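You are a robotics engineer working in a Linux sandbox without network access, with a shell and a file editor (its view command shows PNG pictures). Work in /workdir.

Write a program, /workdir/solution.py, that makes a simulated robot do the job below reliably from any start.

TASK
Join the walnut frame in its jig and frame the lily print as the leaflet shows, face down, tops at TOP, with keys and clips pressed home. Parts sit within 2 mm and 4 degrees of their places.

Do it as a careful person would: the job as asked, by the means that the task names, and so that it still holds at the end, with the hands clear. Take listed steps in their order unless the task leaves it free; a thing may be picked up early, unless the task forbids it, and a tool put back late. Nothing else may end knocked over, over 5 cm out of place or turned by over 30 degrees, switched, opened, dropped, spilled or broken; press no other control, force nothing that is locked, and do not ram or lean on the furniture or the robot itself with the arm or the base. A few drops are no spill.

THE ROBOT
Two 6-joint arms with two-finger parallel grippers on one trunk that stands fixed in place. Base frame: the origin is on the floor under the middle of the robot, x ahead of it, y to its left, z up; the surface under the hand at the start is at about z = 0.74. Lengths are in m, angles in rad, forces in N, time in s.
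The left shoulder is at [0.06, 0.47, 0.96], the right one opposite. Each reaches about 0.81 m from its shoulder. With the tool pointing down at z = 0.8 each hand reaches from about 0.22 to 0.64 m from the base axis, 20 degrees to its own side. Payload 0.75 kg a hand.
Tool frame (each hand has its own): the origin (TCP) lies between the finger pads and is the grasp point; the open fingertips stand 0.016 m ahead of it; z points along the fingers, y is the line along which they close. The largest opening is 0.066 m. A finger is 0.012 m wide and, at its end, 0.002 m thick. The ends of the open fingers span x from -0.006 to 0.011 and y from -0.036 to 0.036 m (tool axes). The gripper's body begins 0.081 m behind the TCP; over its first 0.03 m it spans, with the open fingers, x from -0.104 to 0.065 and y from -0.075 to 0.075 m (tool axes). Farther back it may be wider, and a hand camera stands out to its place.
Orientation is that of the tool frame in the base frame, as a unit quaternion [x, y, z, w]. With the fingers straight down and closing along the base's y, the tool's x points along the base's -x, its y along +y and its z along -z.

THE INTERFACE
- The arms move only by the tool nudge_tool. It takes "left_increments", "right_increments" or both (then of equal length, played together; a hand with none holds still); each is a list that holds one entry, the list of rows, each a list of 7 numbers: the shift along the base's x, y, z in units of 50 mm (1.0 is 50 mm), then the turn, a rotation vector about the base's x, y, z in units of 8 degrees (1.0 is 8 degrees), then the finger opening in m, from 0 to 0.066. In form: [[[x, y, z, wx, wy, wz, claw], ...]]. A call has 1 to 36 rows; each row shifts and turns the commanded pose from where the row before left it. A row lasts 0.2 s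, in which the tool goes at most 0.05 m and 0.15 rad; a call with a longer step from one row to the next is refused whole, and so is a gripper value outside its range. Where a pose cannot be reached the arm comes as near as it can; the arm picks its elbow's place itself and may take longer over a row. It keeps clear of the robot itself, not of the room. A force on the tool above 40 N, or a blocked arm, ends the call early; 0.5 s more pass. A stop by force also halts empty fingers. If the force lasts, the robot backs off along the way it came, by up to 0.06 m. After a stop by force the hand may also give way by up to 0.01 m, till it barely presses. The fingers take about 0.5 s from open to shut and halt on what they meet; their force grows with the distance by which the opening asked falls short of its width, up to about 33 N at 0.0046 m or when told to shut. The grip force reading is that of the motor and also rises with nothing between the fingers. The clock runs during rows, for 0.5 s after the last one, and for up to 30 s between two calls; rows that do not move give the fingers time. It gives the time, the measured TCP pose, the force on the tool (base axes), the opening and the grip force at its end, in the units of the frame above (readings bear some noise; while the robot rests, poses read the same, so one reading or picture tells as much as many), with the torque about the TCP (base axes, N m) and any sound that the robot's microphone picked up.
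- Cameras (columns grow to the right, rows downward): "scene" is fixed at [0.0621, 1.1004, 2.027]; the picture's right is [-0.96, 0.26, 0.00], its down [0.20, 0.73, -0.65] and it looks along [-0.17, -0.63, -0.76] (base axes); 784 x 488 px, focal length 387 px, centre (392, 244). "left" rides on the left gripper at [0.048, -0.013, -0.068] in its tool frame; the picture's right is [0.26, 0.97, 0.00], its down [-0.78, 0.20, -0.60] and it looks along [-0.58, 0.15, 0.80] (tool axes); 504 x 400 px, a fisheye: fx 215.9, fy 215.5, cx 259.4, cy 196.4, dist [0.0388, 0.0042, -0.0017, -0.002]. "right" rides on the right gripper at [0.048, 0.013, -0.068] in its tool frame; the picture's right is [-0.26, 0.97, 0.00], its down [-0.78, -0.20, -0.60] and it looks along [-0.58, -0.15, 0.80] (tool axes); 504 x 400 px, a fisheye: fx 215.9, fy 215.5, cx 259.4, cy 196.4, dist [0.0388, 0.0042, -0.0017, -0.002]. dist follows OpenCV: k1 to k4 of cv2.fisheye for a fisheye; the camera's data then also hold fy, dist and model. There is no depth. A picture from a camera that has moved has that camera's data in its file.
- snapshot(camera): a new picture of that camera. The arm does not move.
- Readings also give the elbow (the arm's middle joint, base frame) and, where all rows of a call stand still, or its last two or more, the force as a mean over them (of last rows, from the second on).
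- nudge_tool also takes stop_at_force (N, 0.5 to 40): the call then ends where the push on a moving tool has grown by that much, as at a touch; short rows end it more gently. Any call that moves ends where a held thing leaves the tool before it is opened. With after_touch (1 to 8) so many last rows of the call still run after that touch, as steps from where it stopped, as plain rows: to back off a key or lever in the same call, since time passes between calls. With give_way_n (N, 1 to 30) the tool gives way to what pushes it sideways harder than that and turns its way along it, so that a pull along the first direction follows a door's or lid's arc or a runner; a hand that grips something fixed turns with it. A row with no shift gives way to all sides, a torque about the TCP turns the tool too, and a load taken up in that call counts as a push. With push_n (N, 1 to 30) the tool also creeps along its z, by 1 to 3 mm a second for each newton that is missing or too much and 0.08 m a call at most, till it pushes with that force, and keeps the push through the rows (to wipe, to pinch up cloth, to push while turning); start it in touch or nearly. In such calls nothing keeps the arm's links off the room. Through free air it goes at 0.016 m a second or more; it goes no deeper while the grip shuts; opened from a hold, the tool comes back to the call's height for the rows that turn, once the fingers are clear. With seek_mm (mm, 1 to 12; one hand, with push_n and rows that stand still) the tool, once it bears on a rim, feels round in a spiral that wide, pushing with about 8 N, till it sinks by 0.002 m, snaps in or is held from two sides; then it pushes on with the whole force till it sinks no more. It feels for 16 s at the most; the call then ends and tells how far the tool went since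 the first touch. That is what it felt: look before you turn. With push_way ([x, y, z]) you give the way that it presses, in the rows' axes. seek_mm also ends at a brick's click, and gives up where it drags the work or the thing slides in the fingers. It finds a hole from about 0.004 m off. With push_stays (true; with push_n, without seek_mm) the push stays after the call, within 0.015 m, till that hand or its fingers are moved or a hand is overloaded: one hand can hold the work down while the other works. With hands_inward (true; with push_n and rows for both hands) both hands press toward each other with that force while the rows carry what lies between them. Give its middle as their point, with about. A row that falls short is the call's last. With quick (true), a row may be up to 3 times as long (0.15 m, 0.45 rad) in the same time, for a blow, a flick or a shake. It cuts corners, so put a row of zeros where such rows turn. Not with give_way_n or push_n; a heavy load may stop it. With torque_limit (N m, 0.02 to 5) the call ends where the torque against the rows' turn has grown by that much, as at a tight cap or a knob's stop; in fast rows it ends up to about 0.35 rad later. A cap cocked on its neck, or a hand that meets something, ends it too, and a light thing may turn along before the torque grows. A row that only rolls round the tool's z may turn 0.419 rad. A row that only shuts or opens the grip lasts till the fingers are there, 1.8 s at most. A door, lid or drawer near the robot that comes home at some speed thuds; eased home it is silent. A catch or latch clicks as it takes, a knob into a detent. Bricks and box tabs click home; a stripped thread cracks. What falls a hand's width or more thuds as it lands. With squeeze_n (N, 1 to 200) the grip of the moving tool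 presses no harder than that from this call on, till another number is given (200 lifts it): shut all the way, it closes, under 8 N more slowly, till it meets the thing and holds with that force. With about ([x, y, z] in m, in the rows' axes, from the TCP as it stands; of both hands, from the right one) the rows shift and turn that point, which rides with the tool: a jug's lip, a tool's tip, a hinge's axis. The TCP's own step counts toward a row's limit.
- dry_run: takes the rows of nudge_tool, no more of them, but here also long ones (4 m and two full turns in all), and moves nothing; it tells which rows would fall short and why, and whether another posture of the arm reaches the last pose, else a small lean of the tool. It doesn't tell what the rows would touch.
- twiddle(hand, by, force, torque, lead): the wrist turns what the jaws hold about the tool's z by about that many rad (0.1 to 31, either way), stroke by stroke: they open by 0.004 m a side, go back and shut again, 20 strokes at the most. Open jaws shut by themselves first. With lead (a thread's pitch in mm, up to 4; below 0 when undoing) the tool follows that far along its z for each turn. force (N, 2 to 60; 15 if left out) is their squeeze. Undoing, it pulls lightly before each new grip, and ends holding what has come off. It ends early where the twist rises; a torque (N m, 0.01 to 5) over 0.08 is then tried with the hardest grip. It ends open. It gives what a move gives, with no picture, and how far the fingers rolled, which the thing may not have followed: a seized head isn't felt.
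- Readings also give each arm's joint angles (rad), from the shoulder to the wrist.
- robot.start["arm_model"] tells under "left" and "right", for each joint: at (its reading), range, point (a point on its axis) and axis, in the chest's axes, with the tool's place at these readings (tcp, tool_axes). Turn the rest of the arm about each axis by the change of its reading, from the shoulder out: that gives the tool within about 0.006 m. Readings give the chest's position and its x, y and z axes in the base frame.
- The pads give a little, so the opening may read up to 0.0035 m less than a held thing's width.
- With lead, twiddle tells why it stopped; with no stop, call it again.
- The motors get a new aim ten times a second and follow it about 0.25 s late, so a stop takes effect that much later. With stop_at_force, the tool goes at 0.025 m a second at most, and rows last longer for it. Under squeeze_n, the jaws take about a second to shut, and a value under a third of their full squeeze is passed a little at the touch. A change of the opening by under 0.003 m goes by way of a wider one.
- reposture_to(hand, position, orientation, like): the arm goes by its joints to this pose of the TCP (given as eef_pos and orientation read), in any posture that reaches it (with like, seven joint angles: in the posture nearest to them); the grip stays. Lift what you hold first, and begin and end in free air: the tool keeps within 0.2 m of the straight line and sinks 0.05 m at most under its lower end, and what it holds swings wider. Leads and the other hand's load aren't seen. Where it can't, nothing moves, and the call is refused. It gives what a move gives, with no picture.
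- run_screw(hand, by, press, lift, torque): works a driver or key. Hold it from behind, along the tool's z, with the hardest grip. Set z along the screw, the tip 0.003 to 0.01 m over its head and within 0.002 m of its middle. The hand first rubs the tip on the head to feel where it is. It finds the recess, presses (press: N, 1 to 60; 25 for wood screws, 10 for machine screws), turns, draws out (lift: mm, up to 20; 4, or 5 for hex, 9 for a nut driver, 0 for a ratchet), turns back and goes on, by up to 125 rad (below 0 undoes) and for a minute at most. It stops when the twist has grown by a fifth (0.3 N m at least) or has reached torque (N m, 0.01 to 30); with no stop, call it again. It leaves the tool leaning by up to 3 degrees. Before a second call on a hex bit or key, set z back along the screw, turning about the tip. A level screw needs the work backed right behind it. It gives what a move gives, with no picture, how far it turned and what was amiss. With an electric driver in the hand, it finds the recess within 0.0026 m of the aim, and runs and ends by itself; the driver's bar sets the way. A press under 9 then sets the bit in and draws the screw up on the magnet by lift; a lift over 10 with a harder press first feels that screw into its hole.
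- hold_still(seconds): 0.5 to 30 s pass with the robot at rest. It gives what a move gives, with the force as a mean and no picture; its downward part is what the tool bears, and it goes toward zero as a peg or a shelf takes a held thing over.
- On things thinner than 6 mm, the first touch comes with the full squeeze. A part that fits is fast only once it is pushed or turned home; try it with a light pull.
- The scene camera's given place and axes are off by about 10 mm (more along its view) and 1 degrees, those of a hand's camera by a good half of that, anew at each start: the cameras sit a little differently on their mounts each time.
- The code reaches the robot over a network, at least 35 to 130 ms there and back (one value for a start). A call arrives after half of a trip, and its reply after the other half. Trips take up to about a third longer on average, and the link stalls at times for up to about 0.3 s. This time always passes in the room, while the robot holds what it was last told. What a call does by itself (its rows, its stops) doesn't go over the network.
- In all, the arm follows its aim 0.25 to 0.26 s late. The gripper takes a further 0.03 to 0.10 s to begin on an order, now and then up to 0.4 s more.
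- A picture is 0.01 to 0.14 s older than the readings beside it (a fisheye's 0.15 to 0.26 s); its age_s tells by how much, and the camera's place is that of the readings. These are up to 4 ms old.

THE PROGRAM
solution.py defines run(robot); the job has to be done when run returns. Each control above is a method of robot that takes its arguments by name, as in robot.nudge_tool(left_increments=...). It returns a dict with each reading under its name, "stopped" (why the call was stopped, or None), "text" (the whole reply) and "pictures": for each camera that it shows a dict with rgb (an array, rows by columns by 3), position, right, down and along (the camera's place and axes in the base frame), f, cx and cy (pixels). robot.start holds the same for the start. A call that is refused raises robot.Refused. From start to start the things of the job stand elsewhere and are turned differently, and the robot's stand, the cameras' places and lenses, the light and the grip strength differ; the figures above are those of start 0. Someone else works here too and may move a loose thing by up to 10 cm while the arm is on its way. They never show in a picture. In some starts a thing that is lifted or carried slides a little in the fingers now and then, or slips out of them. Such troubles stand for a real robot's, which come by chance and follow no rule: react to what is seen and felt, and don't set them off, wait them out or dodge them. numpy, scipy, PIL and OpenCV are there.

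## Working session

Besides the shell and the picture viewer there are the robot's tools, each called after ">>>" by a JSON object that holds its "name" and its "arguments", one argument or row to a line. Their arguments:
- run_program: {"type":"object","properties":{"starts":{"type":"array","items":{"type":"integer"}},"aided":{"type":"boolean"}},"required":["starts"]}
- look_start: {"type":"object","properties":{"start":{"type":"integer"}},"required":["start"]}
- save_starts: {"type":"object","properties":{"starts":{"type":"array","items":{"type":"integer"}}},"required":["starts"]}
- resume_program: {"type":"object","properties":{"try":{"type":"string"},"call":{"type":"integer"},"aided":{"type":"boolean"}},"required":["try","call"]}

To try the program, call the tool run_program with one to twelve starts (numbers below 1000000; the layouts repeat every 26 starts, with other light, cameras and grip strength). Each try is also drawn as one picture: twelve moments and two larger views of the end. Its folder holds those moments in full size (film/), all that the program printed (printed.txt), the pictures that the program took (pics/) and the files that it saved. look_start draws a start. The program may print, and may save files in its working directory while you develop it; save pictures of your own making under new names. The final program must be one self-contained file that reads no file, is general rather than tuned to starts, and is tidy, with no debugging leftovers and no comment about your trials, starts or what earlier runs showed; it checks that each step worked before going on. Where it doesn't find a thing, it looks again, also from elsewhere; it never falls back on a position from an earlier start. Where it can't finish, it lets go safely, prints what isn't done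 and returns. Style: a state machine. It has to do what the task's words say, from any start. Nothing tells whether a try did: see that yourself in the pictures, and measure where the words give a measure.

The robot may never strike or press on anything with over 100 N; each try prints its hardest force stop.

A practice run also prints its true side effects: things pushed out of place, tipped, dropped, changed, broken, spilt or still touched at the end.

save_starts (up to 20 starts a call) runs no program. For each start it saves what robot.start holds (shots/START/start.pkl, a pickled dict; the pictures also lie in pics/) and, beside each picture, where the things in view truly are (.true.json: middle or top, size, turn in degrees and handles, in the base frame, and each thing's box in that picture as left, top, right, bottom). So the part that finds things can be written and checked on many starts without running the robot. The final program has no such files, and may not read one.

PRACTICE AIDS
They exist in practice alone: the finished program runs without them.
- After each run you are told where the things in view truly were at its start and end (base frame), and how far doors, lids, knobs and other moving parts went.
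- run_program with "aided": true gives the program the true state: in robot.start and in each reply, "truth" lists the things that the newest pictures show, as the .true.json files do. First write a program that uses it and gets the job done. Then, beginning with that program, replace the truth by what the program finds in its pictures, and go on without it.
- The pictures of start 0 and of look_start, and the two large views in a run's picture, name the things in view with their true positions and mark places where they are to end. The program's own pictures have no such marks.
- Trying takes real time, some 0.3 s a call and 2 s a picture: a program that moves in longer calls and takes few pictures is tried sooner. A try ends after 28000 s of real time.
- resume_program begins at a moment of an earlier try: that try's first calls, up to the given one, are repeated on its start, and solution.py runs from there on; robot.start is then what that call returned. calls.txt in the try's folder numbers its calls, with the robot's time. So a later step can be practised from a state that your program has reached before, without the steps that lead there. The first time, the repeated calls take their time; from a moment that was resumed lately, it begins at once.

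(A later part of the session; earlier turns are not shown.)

```bash
cd /workdir; cat src/h_job.py
```

```text
# ----------------------------------------------------------------- the job

SEATS = RAIL_SEATS + KEY_SEATS + SHEET_SEATS + CLIP_SEATS
PLUG_DEPTH = 7 * MM    # to which the fingers put a key or clip into its hole
STAND_ANGLE = 55       # at which they stand a sheet in the frame


def far_edge(shape):
    return np.array([shape.high[0], 0, shape.low[2]])


# The poses, in the frame of its seat, in which the fingers let go of a part.
RELEASES = {
    RAIL: [pose(0.7 * MM * Z)],
    KEY: [flat(0, 0, 16 * MM - PLUG_DEPTH, spin) for spin in (0, 180)],
    CLIP: [pose()],
    **{shape: [shifted(turned_about(pose(), far_edge(shape), turn(Y, STAND_ANGLE)), -5.5 * MM * X)] for shape in SHEETS},
}

# The ways in which a part can rest on a level surface, each with the number of turns that set it upright.
RESTS = {
    RAIL: [(turn(X, 0), 0), (turn(X, 90), 1), (turn(X, -90), 1)],
    KEY: [(turn(X, 0), 0), (turn(X, 90), 1), (turn(X, -90), 1), (turn(X, 180), 2), (turn(Y, 90), 2), (turn(Y, -90), 2)],
    CLIP: [(turn(Y, 17), 0), (turn(X, 100), 1), (turn(X, -100), 1), (turn(X, 180), 2)],
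}


class Job(Bench):
    """The handling of the parts."""

    board_drawn, dead_ends = False, 0

    def seat_targets(self, shape):
        seats = [seat for seat in SEATS if seat.shape is shape and seat not in self.fitted]
        return [Target(self.place_of(seat) @ release, seat, release, 0)
                for seat in (seats[:1] if shape is RAIL else seats) for release in RELEASES[shape]]

    def rest_targets(self, part, turns_left):
        """Poses on the jig, and for a rail also on its board, in which a part can be set down for a new hold.

        A rail that lies on its side is stood on an edge, from which it tips onto its face."""
        floor = self.jig.pose @ pose(Z * (40 if SHEET_SEATS[-1] in self.fitted else 23.3) * MM)
        others = [body for body in self.frame(SHEET_SEATS) + self.loose if body is not part]
        spots = [(floor, 0, 0)]
        if part.shape is not RAIL:
            spots += [(floor, x, y) for x, y in arc(0, 0, 0.035, (90, 180, 270))]
        elif TRAY in self.boards:
            spots += product([self.boards[TRAY].pose @ pose(Z * TRAY.high[2])], (0, -0.05), (0.08, 0.04, 0, -0.04, -0.08))
        local, side = pose(), np.sign(part.pose[2, 1])
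        if part.shape is RAIL and abs(part.pose[2, 1]) > 0.8 and not turns_left:
            local = turned_about(local, -side * RAIL.high[1] * Y, turn(X, 42 * side))
        for (R, turns), (floor, x, y), degrees in product(RESTS[part.shape], spots, range(0, 360, 15)):
            if turns == turns_left:
                T = pose(rotation=turn(Z, degrees) @ R) @ pose(-part.shape.middle)
                T = floor @ shifted(T, (x, y, -apply(T, part.shape.vertices)[:, 2].min()))
                if all(separation(part.shape, T, *body, 0.015) >= 0.015 for body in others):
                    yield Target(T @ local, None, local, 5 * np.hypot(x, y))

    def aim_of(self, target):
        """Where a target is by the latest look."""
        return self.place_of(target.seat) @ target.local if target.seat else target.pose

    def plan(self, part):
        """The next move for a part: to its seat, or else to a rest from which it is nearer to that; None if there is none."""
        shape, obstacles, seats = part.shape, self.things(part), self.seat_targets(part.shape)

        def holds(body, turns_left):
            grasps = [grasp for grasp in FITTING_GRASPS[shape] + TURNING_GRASPS[shape] if shape is RAIL
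                      or any(R[2] @ grasp.tool[:3, 2] < -0.5 for R, count in RESTS[shape] if count == turns_left)]
            return list(pickups(self.arms, body, grasps, obstacles))

        def to_seat(body):
            return next(moves(list(pickups(self.arms, body, FITTING_GRASPS[shape], obstacles)), seats, obstacles), None)

        lying = part if shape in SHEETS else self.grounded(part)
        direct = to_seat(lying)
        if shape in SHEETS or (direct and direct.cost < (8 if shape is RAIL else 5.5)):
            return direct
        turns = max(RESTS[shape], key=lambda rest: rest[0][2] @ part.pose[2, :3])[1]
        for turns_left in sorted({0, max(turns - 1, 0), turns}):
            options, tried = [direct] if direct else [], []
            for move in islice(moves(holds(lying, turns_left), list(self.rest_targets(part, turns_left)), obstacles), 400):
                if len(tried) < 12 and not any(gap(move.target.pose, T)[1] < 20 for T in tried):
                    tried.append(move.target.pose)
                    rested = Body(shape, move.target.pose @ inv(move.target.local))
                    onward = holds(rested, turns_left - 1) if turns_left else [to_seat(rested)]
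                    options += [move._replace(cost=0.5 * move.cost + step.cost + 2) for step in onward if step]
            if options:
                return min(options, key=lambda move: move.cost)
        return None

    def rake(self, arm, part):
        """Draws a part that offers no hold into the open, with the fingertips on it."""
        obstacles = self.things(part)

        def room(by):
            return sum(max(separation(part.shape, shifted(part.pose, share * by + 3 * MM * Z), *body, 0.15), 0) ** 0.25
                       for share in (0.5, 1) for body in obstacles)

        by = max((np.array([x, y, 0]) for x, y in arc(0, 0, 0.02, range(0, 360, 30))), key=room)
        corners = apply(part.pose, part.shape.vertices)
        top = corners[corners[:, 2] > corners[:, 2].max() - 0.1 * part.shape.radius - MM].mean(axis=0)
        self.touch(arm, top, 2.5)
        arm.drag(by)
        arm.rise(0.03)
        part.pose = shifted(part.pose, 0.7 * by)

    def pick(self, part, move):
        arm, grasp = move.arm, move.grasp
        arm.opening = move.opening
        self.go(arm, backed(part.pose @ move.approach, 0.03))
        if part.shape in SHEETS:
            self.track_board([arm.look()])
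        else:
            fit = refit(part.shape, part.pose, [arm.look()], spread(1, 0.6, 0.5, 1.5), good=0.4)
            if fit.score < 0.3 or gap(fit.pose, part.pose)[0] > 6 * MM:
                raise Setback("a part has been moved")
            part.pose = fit.pose
        T = part.pose @ move.approach
        near = backed(T, 0.02 if grasp.width < 4 * MM or part.shape is RAIL else 0.014)
        arm.line(near)
        arm.settle(near, (move.opening - grasp.width) / 5, 4 * MM)
        arm.line(T, speed=0.03)
        arm.settle(T, 0.7 * MM + grasp.width / 30, 1.2 * MM)
        arm.set_opening(0)
        if not max(grasp.width - 4 * MM, 0.3 * MM) < arm.width < grasp.width + 2 * MM:
            arm.set_opening(move.opening)
            arm.line(backed(T, 0.03))
            raise Setback("the fingers did not close on a part as expected")
        self.loose.remove(part)
        # The pads centre the part between them and turn its faces flat against theirs.
        held = inv(arm.tool) @ part.pose
        point = apply(held, apply(grasp.tool, TIP))
        held = turned_about(held, point, rot(np.cross(held[:3, :3] @ grasp.tool[:3, 1], Y)))
        self.loads[arm] = Body(part.shape, shifted(held, -point[1] * Y))
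        arm.rise(0.04)

    def let_go(self, arm, play=4 * MM):
        """Opens the fingers and draws them back; gives the part as it was left."""
        part = Body(self.loads[arm].shape, arm.tool @ self.loads[arm].pose)
        arm.set_opening(min(arm.width + 2 * play + 2 * MM, WIDE_OPEN))
        self.loads[arm] = None
        arm.line(shifted(backed(arm.tool, 0.015), 0.015 * Z))
        return part

    def lookout(self, arm, target, height):
        """A tool pose with the load over its target, drawn aside so far that it hides no hole from the camera."""
        load = self.loads[arm]
        T = shifted(self.aim_of(target) @ inv(load.pose), height * Z)
        if target.seat and load.shape in SOCKETS:
            hole = apply(self.place_of(target.seat), SOCKETS[load.shape].vertices)
            for _ in range(8):
                eye = apply(T, arm.mount[:3, 3])
                if any(shape.hides(apply(inv(at), eye), apply(inv(at), hole), 2 * MM).any()
                       for shape, at in hand_at(T, arm.width, load) if shape is not PALM):
                    T = shifted(T, -6 * MM * unit(T[:3, 0] * (1, 1, 0)))
        return T

    def hover(self, arm, target, *heights):
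        """Brings the load over a target and measures both; gives the tool pose that puts it there."""
        views = []
        for height in heights:
            T = self.lookout(arm, target, height)
            if gap(arm.tool, T)[0] < 0.06 and gap(arm.tool, T)[1] < 25 and arm.straight([arm.tool, T]):
                arm.line(T)
            else:
                self.go(arm, T)
            views.append(arm.look())
            self.track_load(arm, views[-1])
            if target.seat:
                self.track_jig(views)
        if target.seat in KEY_SEATS + CLIP_SEATS:
            self.track_socket(views[-1], target.seat)
        T = self.aim_of(target) @ inv(self.loads[arm].pose)
        if clearance(shifted(T, 2.5 * MM * Z), arm.width, self.things(), limit=MM) < 0 or not arm.straight([arm.tool, T]):
            raise Setback("a part has slid too far in the fingers")
        return T

    def misfit(self, arm, target):
        """The held part's pose in the frame of its target, by a new look."""
        self.track_load(arm, arm.look())
        return inv(self.aim_of(target)) @ arm.tool @ self.loads[arm].pose

    def set_down(self, arm, target):
        T = self.hover(arm, target, 0.04)
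        arm.line(T, speed=0.03)
        arm.settle(T, 3 * MM, MM)
        self.loose.insert(0, self.let_go(arm))
        self.loose[0].pose = self.loose[0].pose @ inv(target.local)

    def lower_rail(self, arm, target):
        """Comes down outside the neighbours' mitres, closes up to them over the fences and sinks between these."""
        along = across = 0
        for _ in range(4):
            T = self.hover(arm, target, 0.08, 0.035)
            for out, up in ((5, 19), (0.5, 18), (0.3, 0)):
                stop = shifted(T, self.place_of(target.seat)[:3, :3] @ (along, across - out, up) * MM)
                arm.line(stop, speed=0.03)
                if arm.tool[2, 3] < stop[2, 3] + 5 * MM:
                    arm.settle(stop, (0.7 + 0.3 * out) * MM)
            ends = apply(self.misfit(arm, target), [(-0.1, 0, 0), (0.1, 0, 0)])[:, 2]
            if ends.max() < 6 * MM:
                return
            along += np.clip((ends[0] - ends[1]) / (3 * MM), -1.7, 1.7)
            across += 1.5 if ends.min() > 9.5 * MM else -1.5 if ends.min() > 4 * MM else 0
            arm.rise(0.04)
        raise Setback("a rail does not sink into the jig")

    def seat_rail(self, arm, target):
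        """Lays a rail into the jig; the first one also serves to draw the jig within good reach."""
        self.lower_rail(arm, target)
        pull = np.minimum((max(0.42, self.edge + 0.112), -0.045, np.inf) - self.jig.pose[:3, 3], 0)
        if any(separation(JIG, shifted(self.jig.pose, pull), *body, 4 * MM) < 4 * MM for body in self.things(self.jig)):
            pull[1] = 0
        if not self.fitted and norm(pull) > 0.015:
            arm.drag(MM * Z + pull)
            self.jig.pose = shifted(self.jig.pose, pull)
            arm.line(shifted(arm.tool, 2 * MM * X), shifted(arm.tool, 2 * MM * X + 0.04 * Z))
            self.lower_rail(arm, target)
        self.let_go(arm)

    def plug(self, arm, target):
        """Sets a key or clip into its hole, feeling round for it if need be."""
        load = self.loads[arm]
        for radius, first in ((1.1 * MM, 0), (1.3 * MM, 60), (2.2 * MM, 30)):
            T = self.hover(arm, target, 0.027)
            if load.shape is KEY:    # its rounded edges make it look farther from the camera than it is
                T = shifted(T, T[:3, :3] @ unit((load.pose - arm.mount)[:3, 3]) * (1.2, 1.2, 0) * MM)
            above = shifted(T, (PLUG_DEPTH + 2 * MM) * Z)
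            arm.line(shifted(above, 5 * MM * Z), above, speed=0.03)
            arm.settle(above, 0.7 * MM, point=apply(load.pose, Z * load.shape.low[2]))
            if arm.feel_in(T, [(0, 0)] + arc(0, 0, radius, range(first, 360, 120 if radius < 2 * MM else 60)), 3.4 * MM):
                arm.push(*((shifted(arm.tool, -0.01 * Z), 12) if load.shape is CLIP else (shifted(arm.tool, -2 * MM * Z), 4)))
                return self.let_go(arm)
            arm.rise(0.01)
        raise Setback("a part does not find its hole")

    def stand_sheet(self, arm, target):
        """Stands a sheet on its far edge in the frame: one corner first, which then slides up to its rail."""
        load, watcher = self.loads[arm], self.other(arm)
        watcher.opening = WIDE_OPEN
        self.views(watcher, apply(self.jig.pose, (0.04, -0.02, 0.04)), [(0.27, 35, 55, -20)])
        watcher.play([watcher.aim])
        empty = watcher.look()
        self.track_jig([empty])
        seat = self.place_of(target.seat)
        ahead, aside = seat[:3, 0], seat[:3, 1] * arm.side
        corner = apply(seat, far_edge(load.shape)) + load.shape.high[1] * aside
        standing = shifted(self.aim_of(target), -MM * Z)
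        canted = shifted(turned_about(standing, corner, turn(np.cross(Z, aside), 4)), Z * (TABLE + 0.036 - corner[2]))

        def holding(T, by):
            return shifted(T, by * MM) @ inv(load.pose)

        arm.reset_aim()
        if not self.travel(arm, holding(canted, 35 * Z)):
            raise Setback("the %s arm finds no way" % arm.hand)
        self.watch_sheet(arm, empty)
        arm.line(holding(canted, 13 * Z - 4 * aside), speed=0.03)
        self.watch_sheet(arm, empty)
        arm.line(holding(canted, -4 * aside), speed=0.03)
        arm.line(holding(canted, 4 * aside), holding(standing, 4 * aside), speed=0.02)
        arm.line(holding(standing, 5 * ahead), speed=0.02)

    def lay_sheet(self, arm, target):
        """Lets a standing sheet down on the lower finger, and slips that out from under it."""
        self.stand_sheet(arm, target)
        shape, seat, T = self.loads[arm].shape, self.place_of(target.seat), arm.tool
        arm.set_opening(0.05)
        self.loads[arm] = None
        fingertip = TIP - np.sign(T[2, 1]) * 0.025 * Y
        steep = pose(rotation=tool_axes(seat[:3, :3] @ (0.28, -0.36 * arm.side, -0.9), T[:3, 1]))
        stops = []
        for share in np.linspace(0, 1, 7):
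            R = between(T, steep, share)[:3, :3]
            leaning = turned_about(pose(), far_edge(shape), turn(Y, 10 + (STAND_ANGLE - 22) * (1 - share)))
            stops.append(pose(apply(seat @ leaning, far_edge(shape) * (-1, 1, 1)) - R @ (fingertip - 0.015 * Z), R))
        low = shifted(stops[-1], Z * (TABLE + 0.046 - apply(stops[-1], fingertip)[2]))
        arm.line(*stops[:-1], low, speed=0.05)
        arm.line(shifted(low, -0.018 * seat[:3, 0]), speed=0.008)
        arm.rise(0.04)

    def touch(self, arm, point, force):
        """Presses the shut fingertips on what lies at about a point; gives the height at which they meet it."""
        def stance(lean):
            R = viewpoint(arm, point, 0, lean, 0, 90)[:3, :3]
            return pose(point - R @ TIP + Z * 1.8 * MM * np.sin(np.radians(lean)), R)

        T = min(map(stance, range(0, 50, 5)), key=lambda T: effort(arm, shifted(T, 0.02 * Z)))
        above = shifted(T, 0.016 * Z)
        if arm.opening or gap(arm.tool, above)[0] > 0.2:
            arm.opening = 0
            self.go(arm, shifted(above, 0.015 * Z))
        arm.line(shifted(arm.tool, Z * max(above[2, 3] - arm.tool[2, 3], 0)), above, speed=0.1)
        arm.push(shifted(T, -0.012 * Z), force, stride=5 * MM)
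        return arm.tool[2, 3] - T[2, 3]

    def bed_sheet(self, seat):
        """Feels whether a sheet lies flat in the frame, and slides it toward its low side till it does."""
        arm, corners = self.right, np.array([(-1, 1, 0), (1, -1, 0), (1, 1, 0), (-1, -1, 0)])
        for attempt in range(8):
            T = self.place_of(seat)
            heights = []
            for corner in corners:
                heights.append(self.touch(arm, apply(T, 0.055 * corner + Z * seat.shape.high[2]), 3))
                if len(heights) == 2 and max(heights) < 2 * MM:
                    return arm.rise(0.03)
            slope = np.array(heights) @ corners
            downhill = unit(-slope if norm(slope) > 2.5 * MM else corners[(attempt + 1) % 4])
            self.touch(arm, apply(T, 0.035 * downhill + Z * seat.shape.high[2]), 2.5)
            arm.drag(T[:3, :3] @ downhill * 0.008)
            arm.rise(0.03)
        raise Setback("a sheet does not sink into the frame")

    def press_home(self, arm, seat):
        """Presses on a key or clip in its hole; tells whether it has snapped in or lies as low as it should."""
        snaps = arm.snaps
        proud = self.touch(arm, apply(self.place_of(seat), Z * seat.shape.high[2]), 16)
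        arm.rise(0.03)
        return -4 * MM < proud < (3 if arm.snaps > snaps else 1) * MM

    def secure(self, arm, seat, snapped):
        """Makes sure of a part that has just been put in; one that is not right counts as loose again."""
        if seat.shape in SHEETS:
            return self.bed_sheet(seat)
        arm.opening = WIDE_OPEN
        check = {RAIL: self.check_rail, KEY: self.check_key, CLIP: self.check_clip}[seat.shape]
        if not (check(arm, seat) and (seat.shape is RAIL or snapped or self.press_home(arm, seat))):
            self.loose.insert(0, Body(seat.shape, self.jig.pose @ self.fitted.pop(seat)))
            raise Setback("a part is not home")

    def draw_board(self):
        """Draws the sheet board a little nearer by the ribs of its first slot, with all that is on it."""
        arm, board = self.left, self.boards[BOARD]
        move = min(pickups([arm], board, RIB_GRASPS, self.things(board)), key=lambda move: move.cost, default=None)
        if not move:
            raise Setback("there is no way to take hold of the sheet board")
        arm.opening, T = move.opening, board.pose @ move.approach
        self.go(arm, backed(T, 0.04))
        arm.line(T, speed=0.04)
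        arm.set_opening(0)
        start, self.board_drawn = arm.tool, True
        arm.drag(-0.04 * X)
        for body in [board] + [body for body in self.loose if separation(*body, *board, 4 * MM) < 4 * MM]:
            body.pose = shifted(body.pose, (arm.tool - start)[:3, 3] * (1, 1, 0))
        arm.relax()
        arm.set_opening(move.opening)
        arm.rise(0.04)

    def push_jig_back(self):
        """Pushes the jig toward where it stood, with the open fingers on its near edge."""
        arm, jig = self.right, self.jig.pose
        distance = (self.home - jig)[0, 3]
        arm.opening = WIDE_OPEN
        R = jig[:3, :3] @ DOWN
        T = pose(apply(jig, (JIG.low[0] - 0.016, 0, 6 * MM)) - R @ TIP, R)
        self.go(arm, shifted(T, 0.06 * Z))
        arm.line(T)
        arm.push(shifted(T, (distance + 0.008) * X), 20, X, stride=0.015)
        arm.line(shifted(arm.tool, -0.008 * X), shifted(arm.tool, 0.07 * Z - 0.008 * X))
        self.jig.pose = shifted(jig, distance * X)

    def make_way(self, arm, part):
        """A part that offers no hold is measured once more, then doubted and sought anew, then raked free."""
        self.dead_ends += 1
        if part.shape not in SHEETS and self.dead_ends % 3 == 2:
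            self.forget(part)
        elif part.shape not in SHEETS and self.dead_ends % 3 == 0:
            self.rake(arm, part)

    def fetch(self, part):
        """Measures a loose part and picks it up; gives the move that it is picked up for."""
        arm = self.nearer_arm(part.middle)
        for _ in range(2):
            arm.opening = WIDE_OPEN
            self.study(arm, part)
            move = self.plan(part)
            if not move:
                self.make_way(arm, part)
                raise Setback("there is no way to take hold of a part")
            if move.arm is arm:
                break
            arm = move.arm
        self.pick(part, move)
        return move

    def new_target(self, arm, seats):
        """Where the part can go as it sits in the fingers now: to one of the seats, or else to a rest on the jig."""
        load = self.loads[arm]
        hold = Move(0, arm, Grasp(inv(load.pose), arm.width, 0), None, None, None)
        choices = [seats] + [list(self.rest_targets(load, turns)) for turns in range(3)]
        return next((move.target for targets in choices for move in moves([hold], targets, self.things())), None)

    def put_down(self, arm):
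        """Lowers the load onto whatever is under it, and lets go."""
        T = arm.tool
        while (clearance(shifted(T, -0.01 * Z), arm.width, self.things(), self.loads[arm]) > 0
               and arm.straight([T, shifted(T, -0.01 * Z)])):
            T = shifted(T, -0.004 * Z)
        arm.line(T)
        arm.push(shifted(T, -0.02 * Z), 2)
        self.loose.append(self.let_go(arm))
```

```bash
cd /workdir; cat src/g_bench.py src/i_run.py
```

```text
# --------------------------------------------------------------- the bench

def around(shape, T):
    return [Body(shape, flat(0, 0, 0, -90 * quarter) @ T) for quarter in range(4)]


# Where the parts belong, in the jig's frame. Key n joins rails n and n + 1; clip n sits in rail n.
RAIL_SEATS = around(RAIL, flat(-90.5 * MM, 0, 16 * MM, -90))
KEY_SEATS = around(KEY, flat(-91.5 * MM, 91.5 * MM, 32 * MM, 45))
SHEET_SEATS = [Body(shape, pose(Z * height * MM)) for shape, height in ((PANE, 32), (PRINT, 34.5), (BACK, 37.8))]
CLIP_SEATS = around(CLIP, flat(-94 * MM, 0, 40 * MM))
RACKED = [(seat.shape, pose((slot * MM, 0, 90.5 * MM), turn(Y, 90))) for seat, slot in zip(SHEET_SEATS, SLOTS)]

TRUNK = Shape([block(-200, 175, -650, 650, 600, 885), block(-60, 40, -50, 50, 885, 1500),
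               block(-60, 170, 380, 560, 885, 1000), block(-60, 170, -560, -380, 885, 1000)], 60)
UNEXPLORED = Shape([block(200, 900, -700, 700, 0, 185)], 60)
LEAFLET_ZONE = Shape([block(225, 600, -270, 270, 0, 280)], 40)
WALL = Shape([block(-300, 600, -900, -605, 0, 800)], 60)
FLOOR = Shape([block(-900, 0, -900, 900, -740, -739)], 900)

CLOSE_UPS = [(0.115, 35, -25), (0.115, 35, 55), (0.115, 18, 15)]    # distance, lean and swing

Target = namedtuple("Target", "pose seat local cost")    # local: the pose relative to where the part then ends up


class Bench:
    """What is known about the things on the bench, and the looking that keeps it up to date."""

    def __init__(self, robot):
        self.arms = self.left, self.right = [Arm(robot, hand) for hand in HANDS]
        self.first_views = {arm: [View(robot.start["pictures"][arm.hand]["rgb"], arm)] for arm in self.arms}
        self.fixtures = [Body(TRUNK, pose())]
        self.unexplored = [Body(UNEXPLORED, pose(Z * TABLE))]
        self.jig = self.home = self.edge = None
        self.boards, self.loose, self.fitted, self.sockets = {}, [], {}, {}
        self.lost, self.decoys = [], []    # where parts went missing, and where sightings came to nothing
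        self.loads = dict.fromkeys(self.arms)

    def frame(self, but=()):
        """The parts that are fitted so far."""
        return [Body(seat.shape, self.jig.pose @ at) for seat, at in self.fitted.items() if seat not in but]

    def things(self, but=None):
        jig = [self.jig, *self.frame()] if self.jig else []
        return [body for body in jig + [*self.boards.values(), *self.loose, *self.fixtures, *self.unexplored]
                if body is not but]

    def other(self, arm):
        return self.left if arm is self.right else self.right

    def grounded(self, part):
        """The part, set onto what it lies on if it was measured a little above or within that."""
        room = min([apply(part.pose, part.shape.vertices)[:, 2].min() - TABLE]
                   + [separation(*part, *body, 4 * MM) for body in self.things(part)])
        return Body(part.shape, shifted(part.pose, -room * Z if abs(room) < 3.5 * MM else 0 * Z))

    def check_hold(self, arm):
        if self.loads[arm] and arm.width < 0.3 * MM:
            self.loads[arm] = None
            self.lost.append(arm.tool[:3, 3])
            raise Setback("a part has slipped out of the fingers")

    def nearer_arm(self, point):
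        return self.left if point[1] > self.home[1, 3] + 0.12 else self.right

    # Getting about

    def travel(self, arm, T):
        self.check_hold(arm)
        other = self.other(arm)
        path = route(arm, T, self.things() + hand_at(other.tool, other.width, self.loads[other]), self.loads[arm])
        if path is not None:
            arm.follow(path, 0.15 if self.loads[arm] else 0.22)
        return path is not None

    def park(self, arm):
        T = pose((0.3, 0.44 * arm.side, TABLE + 0.27), DOWN)
        if not self.loads[arm] and gap(arm.tool, T)[0] > 0.06 and not self.travel(arm, T):
            raise Setback("the %s arm finds no way back" % arm.hand)

    def go(self, arm, T):
        self.park(self.other(arm))
        arm.reset_aim()
        if not self.travel(arm, T):
            raise Setback("the %s arm finds no way" % arm.hand)

    def view(self, arm, target, distance, lean, swing=0, roll=0, but=None):
        """A picture of a point from about the wished viewpoint; None if the hand finds no place there."""
        self.park(self.other(arm))
        obstacles = self.things()
        screens = [body for body in self.things(but) if body.shape in (PRINT, BACK) and norm(body.middle - target) > 0.1]
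        options = sorted(product((0, 1, 2, 4), (0, 1, -1, 2, -2, 3), (0, -1, 1, -2, 2)), key=norm)
        poses = (viewpoint(arm, target, distance + 0.015 * farther, lean + 8 * steeper, swing + 12 * aside, roll)
                 for farther, steeper, aside in options)

        def suits(T):
            eye = apply(T, arm.mount[:3, 3])
            return (arm.strain(T) < 1.3 and clearance(T, arm.opening, obstacles, self.loads[arm]) > 0.012
                    and forearm_room(arm, arm.joints_for(T), obstacles) > 0
                    and not (but and any(shape.hides(apply(inv(at), eye), apply(inv(at), [target])) for shape, at in screens)))

        return arm.look() if any(self.travel(arm, T) for T in islice(filter(suits, poses), 3)) else None

    def views(self, arm, target, wishes, but=None):
        views = [view for view in (self.view(arm, target, *wish, but=but) for wish in wishes) if view]
        if not views:
            raise Setback("the %s hand cannot get a look" % arm.hand)
        return views

    # Getting to know the place

    def calibrate(self, arm):
        """Finds the jig, and uses it as a gauge for the arm and its camera."""
        self.park(arm)
        self.first_views[arm].append(arm.look())
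        middle, calibration, views = self.jig.pose[:3, 3] if self.jig else np.array([0.5, 0, TABLE]), None, []
        for swing, roll in ((0, -35), (0, 35), (20, 0), (-20, -70)):
            view = self.views(arm, middle, [(0.4, 25, swing * arm.side, roll * arm.side)])[0]
            calibration = calibration or Calibration(arm, self.first_views[arm] + [view])
            view.locate()
            fit = find_jig(view, middle)
            if fit.score > 0.55:
                break
        else:
            raise Setback("the jig is not to be seen")
        calibration.add(view, fit, None)
        calibration.solve()
        jig = calibration.places[0]
        self.unexplored = [Body(Shape([block(-250, 250, -600, 150, 0, 55), block(-50, 250, 190, 600, 0, 185)], 60), jig),
                           Body(LEAFLET_ZONE, jig)]
        for wish in ((0.3, 35, 35, 80), (0.22, 30, 0, 110), (0.2, 55), (0.18, 30), (0.22, 30, 0, -110),
                     (0.3, 35, -35, -80), (0.36, 35)):
            view = self.view(arm, jig[:3, 3], *wish)
            if view:
                fit = max((refit(JIG, T, [view], spread(20, 20, 5, 5), good=0.6)
                           for T in (jig, align_slab(view, JIG, jig))), key=lambda fit: fit.score)
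                if fit.score > 0.5:
                    calibration.add(view, fit, 0)
                    calibration.solve()
                    jig = calibration.places[0]
                    views.append(view)
        if len(views) < 4:
            raise Setback("the jig was not seen well enough")
        for view in views:
            view.locate()
        jig = top_side(views, jig)
        if self.jig:
            arm.base = self.jig.pose @ inv(jig) @ arm.base
        else:
            self.jig, self.home, self.edge = Body(JIG, jig), jig, bench_edge(views, jig)
            self.fixtures += [Body(zone, pose(jig[:3, 3])) for zone in (LEAFLET_ZONE, WALL)]

    def off_limits(self):
        return [self.jig, Body(FLOOR, pose(X * (self.edge + 0.005))), *self.fixtures]

    def survey_right(self):
        x, y = self.home[:2, 3]
        views = [self.view(self.right, np.array([x, y - aside, TABLE]), *wish) for aside, *wish in
                 ((0.24, 0.36, 15, -20), (0.43, 0.36, 15), (0.44, 0.28, 10, 0, 90), (0.24, 0.28, 15, 0, 100))]
        views = [view for view in views if view]
        tray = find_board(TRAY, views, np.array([x, y - 0.3]), self.off_limits())
        if tray.score > 0.45:
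            self.boards[TRAY] = Body(TRAY, tray.pose)
        return views

    def survey_left(self):
        x, y = self.home[:2, 3]
        views = [self.view(self.left, np.array([x + ahead, y + aside, TABLE]), *wish) for ahead, aside, *wish in
                 ((0.04, 0.31, 0.34, 15, 0, 90), (-0.12, 0.22, 0.3, 10, 20), (-0.12, 0.4, 0.3, 10, 10),
                  (-0.1, 0.31, 0.24, 35, 20), (0.04, 0.31, 0.34, 15, 0, -90))]
        views = [view for view in views if view]
        racked = [sheet for sheet, seat in zip(RACKED, SHEET_SEATS) if seat not in self.fitted]
        board = find_board(BOARD, views, np.array([x, y + 0.3]), self.off_limits(), racked[-2:])
        if board.score < 0.4:
            raise Setback("the sheet board is not to be seen")
        self.boards[BOARD] = Body(BOARD, board.pose)
        self.loose = [body for body in self.loose if body.shape not in SHEETS]
        self.loose += [Body(shape, board.pose @ at) for shape, at in racked]
        return views

    def survey_spot(self, point):
        return self.views(self.nearer_arm(point), np.r_[point[:2], TABLE],
                          [(0.3, 15, -30, 20), (0.3, 15, 30, 60), (0.26, 35, 10)])

    def note_parts(self, shape, views):
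        """Adds the loose parts of one kind that the views show."""
        seated = [body for body in self.frame() if body.shape is shape]
        if shape is RAIL:
            middle = np.mean([view.on_level(view.lens.centre - (0, 90), TABLE) for view in views], axis=0)
            found = find_rails(views, middle, self.off_limits()[1:] + seated)
        else:
            x, y = self.home[:2, 3]
            spots = find_spots(shape, views, lambda p: self.edge < p[0] < x + 0.22 and abs(p[1] - y) < 0.6)
            found = [Body(shape, pose(spot - shape.middle)) for spot in spots]
        known = seated + [body for body in self.loose if body.shape is shape]
        found = [body for body in found if all(norm(body.middle - other.middle) > 0.015 for other in known)]
        found.sort(key=lambda body: sum(norm(body.middle - decoy) < 0.02 for decoy in self.decoys))
        self.loose += found[:4 - len(known)]

    # Looking closely

    def study(self, arm, part):
        """Measures a loose part's pose with the camera of the arm that is to take it."""
        if part.shape is RAIL:
            views = self.views(arm, part.middle, [(0.2, 20, -20, 20), (0.19, 15, 30, 40)], part)
            fit = fit_rail(part.pose, views)
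            found = fit.score > 0.45
        elif part.shape in SHEETS:
            return self.track_board(self.views(arm, self.boards[BOARD].middle, [(0.3, 20, 0, 60)]))
        else:
            views = self.views(arm, part.middle, CLOSE_UPS, part)
            fits = find_small_part(part.shape, views, part.middle)
            fit, found = fits[0] if fits else None, bool(fits) and fits[0].score > 0.35
        if not found:
            self.forget(part)
            raise Setback("a part is not where it was")
        part.pose = fit.pose

    def forget(self, part):
        self.loose.remove(part)
        self.decoys.append(part.middle)
        self.lost.append(part.middle)

    def track_board(self, views):
        """Measures the sheet board's pose; the sheets in its slots go with it."""
        board, sheets = self.boards[BOARD], [body for body in self.loose if body.shape in SHEETS]
        fit = refit(BOARD, levelled(board.pose, TABLE), views, spread(10, 1, 0.1, 3),
                    [body for body in sheets if body.shape is not PANE])
        if fit.score < 0.3:
            self.loose = [body for body in self.loose if body not in sheets]
            raise Setback("the sheet board is not where it was")
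        for body in sheets + [board]:
            body.pose = fit.pose @ inv(board.pose) @ body.pose

    def hiders(self, view):
        load = self.loads[view.arm]
        return [Body(load.shape, view.tool @ load.pose)] if load and load.shape is not PANE else []

    def track_socket(self, view, seat):
        """Measures where the hole for a key or clip is."""
        fit = refit(SOCKETS[seat.shape], self.place_of(seat), [view], spread(3, 1e-3, 1e-3, 0.2), self.hiders(view),
                    good=0.6, nudges=rings(2.5))
        if fit.score > 0.3:
            self.sockets[seat] = inv(self.jig.pose) @ fit.pose

    def track_jig(self, views):
        """Measures the jig's pose as it is seen from these views; once the rails are in, by the frame."""
        hiders = [body for view in views for body in self.hiders(view)]
        if RAIL_SEATS[-1] in self.fitted:
            shape, hiders = FRAME, hiders + [self.jig, *self.frame(RAIL_SEATS + KEY_SEATS + SHEET_SEATS[:1])]
        else:
            shape, hiders = JIG, hiders + self.frame()
        fit = refit(shape, levelled(self.jig.pose, TABLE), views, spread(10, 0.1, 1e-3, 4), hiders)
        if fit.score < 0.35:
            raise Setback("the jig is not where it was")
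        self.jig.pose = fit.pose

    def find_jig_again(self):
        """Looks for the jig from above, in case it has been moved."""
        views = self.views(self.right, self.jig.middle, [(0.3, 25, 0, 35)])
        try:
            self.track_jig(views)
        except Setback:
            fit = find_jig(views[0], self.jig.middle)
            turns = [levelled(fit.pose, TABLE) @ flat(0, 0, 0, degrees) for degrees in (0, 90, 180, 270)]
            if fit.score > 0.3:
                self.jig.pose = min(turns, key=lambda T: gap(T, self.jig.pose)[1])
            self.track_jig(views)

    def check_rail(self, arm, seat):
        """Tells whether a rail lies flat in its place, as seen from near or else from above the whole jig."""
        jig = self.jig.pose
        for target, wish in ((self.place_of(seat)[:3, 3], (0.2, 25)), (self.jig.middle, (0.26, 25, 0, 35))):
            views, self.jig.pose = self.views(arm, target, [wish]), jig
            with suppress(Setback):
                self.track_jig(views)
            place = self.place_of(seat)
            fit = Fit(RAIL, place, views, spread(3, 1e-3, 1e-3, 1), (4, 3, 2, 1.5, 1.5), [self.jig, *self.frame([seat])], RAIL.tint)
            if fit.score > 0.42 and gap(fit.pose, place)[0] < 4 * MM:
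                return True
        return False

    def check_key(self, arm, seat):
        """Tells whether a key stands or lies in its socket."""
        view = self.views(arm, self.place_of(seat)[:3, 3], [(0.13, 25)])[0]
        self.track_jig([view])
        return max(view.overlap(stub, self.place_of(seat) @ pose((x, y, 0))) for stub in KEY_STUBS
                   for x, y in [(0, 0)] + arc(0, 0, 1.5 * MM, range(0, 360, 60))) > 0.7

    def check_clip(self, arm, seat):
        """Tells whether a clip stands in its hole with its tongue straight inward."""
        clip = Body(CLIP, self.place_of(seat))
        views = self.views(arm, clip.middle, CLOSE_UPS, clip)
        self.track_jig(views)
        fits = find_small_part(CLIP, views, clip.middle)
        off = inv(self.place_of(seat)) @ fits[0].pose if fits else pose(X)
        return norm(off[:2, 3]) < 3 * MM and off[2, 3] < 4.5 * MM and angle(off[:3, 2], Z) < 12 and abs(heading(off)) < 3.3

    def track_load(self, arm, view):
        """Measures how a part sits in the fingers, in which it may have slid and turned."""
        self.check_hold(arm)
        load, axes = self.loads[arm], view.tool[:3, :3]
        shape, guess = load.shape, view.tool @ load.pose

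        def fits(slides, pitch, mm, degrees, reaches):
            return [Fit(shape, nudged(guess, np.r_[axes @ (x, 0, z) * MM, by * axes[:, 1]]), [view],
                        np.r_[np.multiply(mm, MM), np.radians(degrees)], reaches, tint=shape.tint, axes=view.tool)
                    for x, z in slides for by in (0, -pitch, pitch)]

        if shape is RAIL:
            fit = max(fits(((0, 0), (0, 4), (-4, 0), (4, 2), (0, 9), (-8, 2), (8, 2)), 0.15, (2, 0.3, 1), (0.05, 6, 1),
                           (7, 5, 4, 3, 2, 1.5, 1.5)), key=lambda fit: fit.score - 8 * gap(fit.pose, guess)[0])
            seen = fit.score > 0.3
        else:
            fit = max(fits(product((0, -4, 4), (0, 3.5)), 0.3, (1.5, 0.15, 0.5), (0.2, 2, 0.2), (5, 4, 3, 2, 1.5)),
                      key=lambda fit: view.overlap(shape, fit.pose) + 0.3 * fit.score - np.dot(gap(fit.pose, guess), (20, 0.002)))
            seen = view.overlap(shape, fit.pose) > 0.4
        if not seen:
            raise Setback("a part is not in the fingers as it should be")
        load.pose = inv(view.tool) @ fit.pose

    def watch_sheet(self, arm, empty):
        """Measures how a sheet sits in the fingers, by what it has changed in the other hand's picture."""
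        view, load = empty.arm.look(), self.loads[arm]
        view.compare(empty)
        guess = arm.tool @ load.pose
        slides = [difference(shifted(turned_about(guess, arm.tool[:3, 3], turn(guess[:3, 2], degrees)), down * guess[:3, 0]), guess)
                  for down in (0, 0.008) for degrees in (4, -4, 0, 8, -8, 13, -13)]
        fit = refit(load.shape, guess, [view], spread(10, 4, 3, 8), good=0.66, nudges=slides, axes=guess)
        if fit.score < 0.45:
            raise Setback("a sheet is not in the fingers as it should be")
        load.pose = inv(arm.tool) @ fit.pose

    def place_of(self, seat):
        return self.jig.pose @ self.sockets.get(seat, seat.pose)


# ------------------------------------------------------- the state machine

State = Enum("State", "CALIBRATE SURVEY CHOOSE SEARCH DRAW_BOARD PICK PLACE SECURE RETURN_JIG RECOVER GIVE_UP DONE")
PART_NAMES = {RAIL: "rail", KEY: "key", PANE: "pane", PRINT: "print", BACK: "back", CLIP: "clip"}
PATIENCE = 16    # setbacks and new holds that one part may cost


class Framer:
    """Works through the leaflet's steps. Each state is a method that returns the next state."""

    def __init__(self, robot, job):
        self.troubles, self.job = (Setback, robot.Refused), job
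        self.calibrated, self.secured = [], []
        self.part = self.target = self.reason = None
        self.placer = job.right
        self.attempts = self.searches = self.placings = 0
        self.snapped = False

    def run(self, state=State.CALIBRATE):
        while state is not State.DONE:
            try:
                state = getattr(self, state.name.lower())()
            except self.troubles as trouble:
                self.reason, self.attempts = trouble, self.attempts + 1
                state = State.RECOVER if self.attempts < PATIENCE else State.GIVE_UP

    def wanted(self):
        return next((seat.shape for seat in SEATS if seat not in self.job.fitted), None)

    def carrier(self):
        return next((arm for arm, load in self.job.loads.items() if load), None)

    def calibrate(self):
        for arm in self.job.arms:
            arm.reset_aim()
        for arm in self.job.arms:
            if arm not in self.calibrated:
                self.job.calibrate(arm)
                self.calibrated.append(arm)
        return State.SURVEY

    def survey(self):
        job = self.job
        job.loose = []
        job.note_parts(RAIL, job.survey_right())
        views = job.survey_left()
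        for shape in (KEY, CLIP):
            job.note_parts(shape, views)
        job.unexplored = []
        return State.CHOOSE

    def choose(self):
        if self.job.unexplored:
            return State.CALIBRATE
        if any(seat not in self.secured for seat in self.job.fitted):
            return State.SECURE
        if not self.wanted():
            return State.RETURN_JIG
        self.part = next((body for body in self.job.loose if body.shape is self.wanted()), None)
        if not self.part or self.job.lost:
            return State.SEARCH
        far = self.part.shape is BACK and self.part.middle[0] > 0.645
        return State.DRAW_BOARD if far and not self.job.board_drawn and self.attempts < 3 else State.PICK

    def draw_board(self):
        self.job.left.opening = WIDE_OPEN
        self.job.study(self.job.left, self.part)
        self.job.draw_board()
        return State.CHOOSE

    def search(self):
        """Looks for a missing part: where it was lost, then all over the bench."""
        job, shape = self.job, self.wanted()
        surveys = [job.survey_left, lambda: job.survey_spot(job.jig.middle), job.survey_right]
        spot = job.lost.pop() if job.lost else None
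        if shape in SHEETS:
            job.survey_left()
        elif spot is not None:
            job.note_parts(shape, job.survey_spot(spot))
        else:
            self.searches += 1
            job.note_parts(shape, surveys[(-self.searches if shape is RAIL else self.searches - 1) % 3]())
        if not any(body.shape is shape for body in job.loose):
            raise Setback("a %s is not to be found" % PART_NAMES[shape])
        return State.CHOOSE

    def pick(self):
        job = self.job
        # Should this part make trouble, the others get their turn first.
        job.loose.sort(key=lambda body: body is self.part)
        self.target, self.placings = None, 0
        self.target = job.fetch(self.part).target
        return State.PLACE

    def place(self):
        job, arm, shape = self.job, self.carrier(), self.part.shape
        self.placings += 1
        if shape in SHEETS:
            self.target = job.seat_targets(shape)[0]
        elif self.placings > 4:
            self.target = None
        elif self.placings > 1 or not self.target:
            self.target = job.new_target(arm, job.seat_targets(shape) if self.placings < 3 else [])
        if not self.target:
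            job.put_down(arm)
        elif not self.target.seat:
            job.set_down(arm, self.target)
            self.attempts += 1
        else:
            snaps = arm.snaps
            (job.seat_rail if shape is RAIL else job.lay_sheet if shape in SHEETS else job.plug)(arm, self.target)
            job.fitted[self.target.seat] = inv(job.jig.pose) @ job.place_of(self.target.seat)
            self.placer, self.snapped = arm, arm.snaps > snaps
        return State.CHOOSE if self.attempts < PATIENCE else State.GIVE_UP

    def secure(self):
        seat = next(seat for seat in self.job.fitted if seat not in self.secured)
        self.job.secure(self.placer, seat, self.snapped)
        self.secured.append(seat)
        self.attempts = self.searches = 0
        return State.CHOOSE

    def return_jig(self):
        job = self.job
        for _ in range(3):
            job.right.opening = WIDE_OPEN
            job.find_jig_again()
            if job.home[0, 3] - job.jig.pose[0, 3] < 0.012:
                break
            job.push_jig_back()
        for arm in job.arms:
            job.park(arm)
        return State.DONE

    def recover(self):
        """Gets the hands into free air, and notes what they have lost."""
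        job = self.job
        for arm in job.arms:
            arm.reset_aim()
            job.check_hold(arm)
            if clearance(arm.tool, arm.width, job.things(), job.loads[arm]) < 0.012:
                arm.rise(0.03)
        if self.carrier():
            return State.PLACE
        if "jig" in str(self.reason) and not job.unexplored:
            job.find_jig_again()
        return State.CHOOSE

    def give_up(self):
        for arm in self.job.arms:
            try:
                if self.job.loads[arm]:
                    self.job.put_down(arm)
                self.job.park(arm)
            except self.troubles as trouble:
                print("The %s hand is not clear: %s." % (arm.hand, trouble))
        with suppress(*self.troubles):
            if self.job.fitted:
                self.return_jig()
        missing = Counter(PART_NAMES[seat.shape] for seat in SEATS if seat not in self.secured)
        print("Gave up: %s. Not done: %s." % (self.reason, ", ".join("%s x %d" % item for item in missing.items())
                                              or "putting the jig back"))
        return State.DONE


def run(robot):
    Framer(robot, Job(robot)).run()
```

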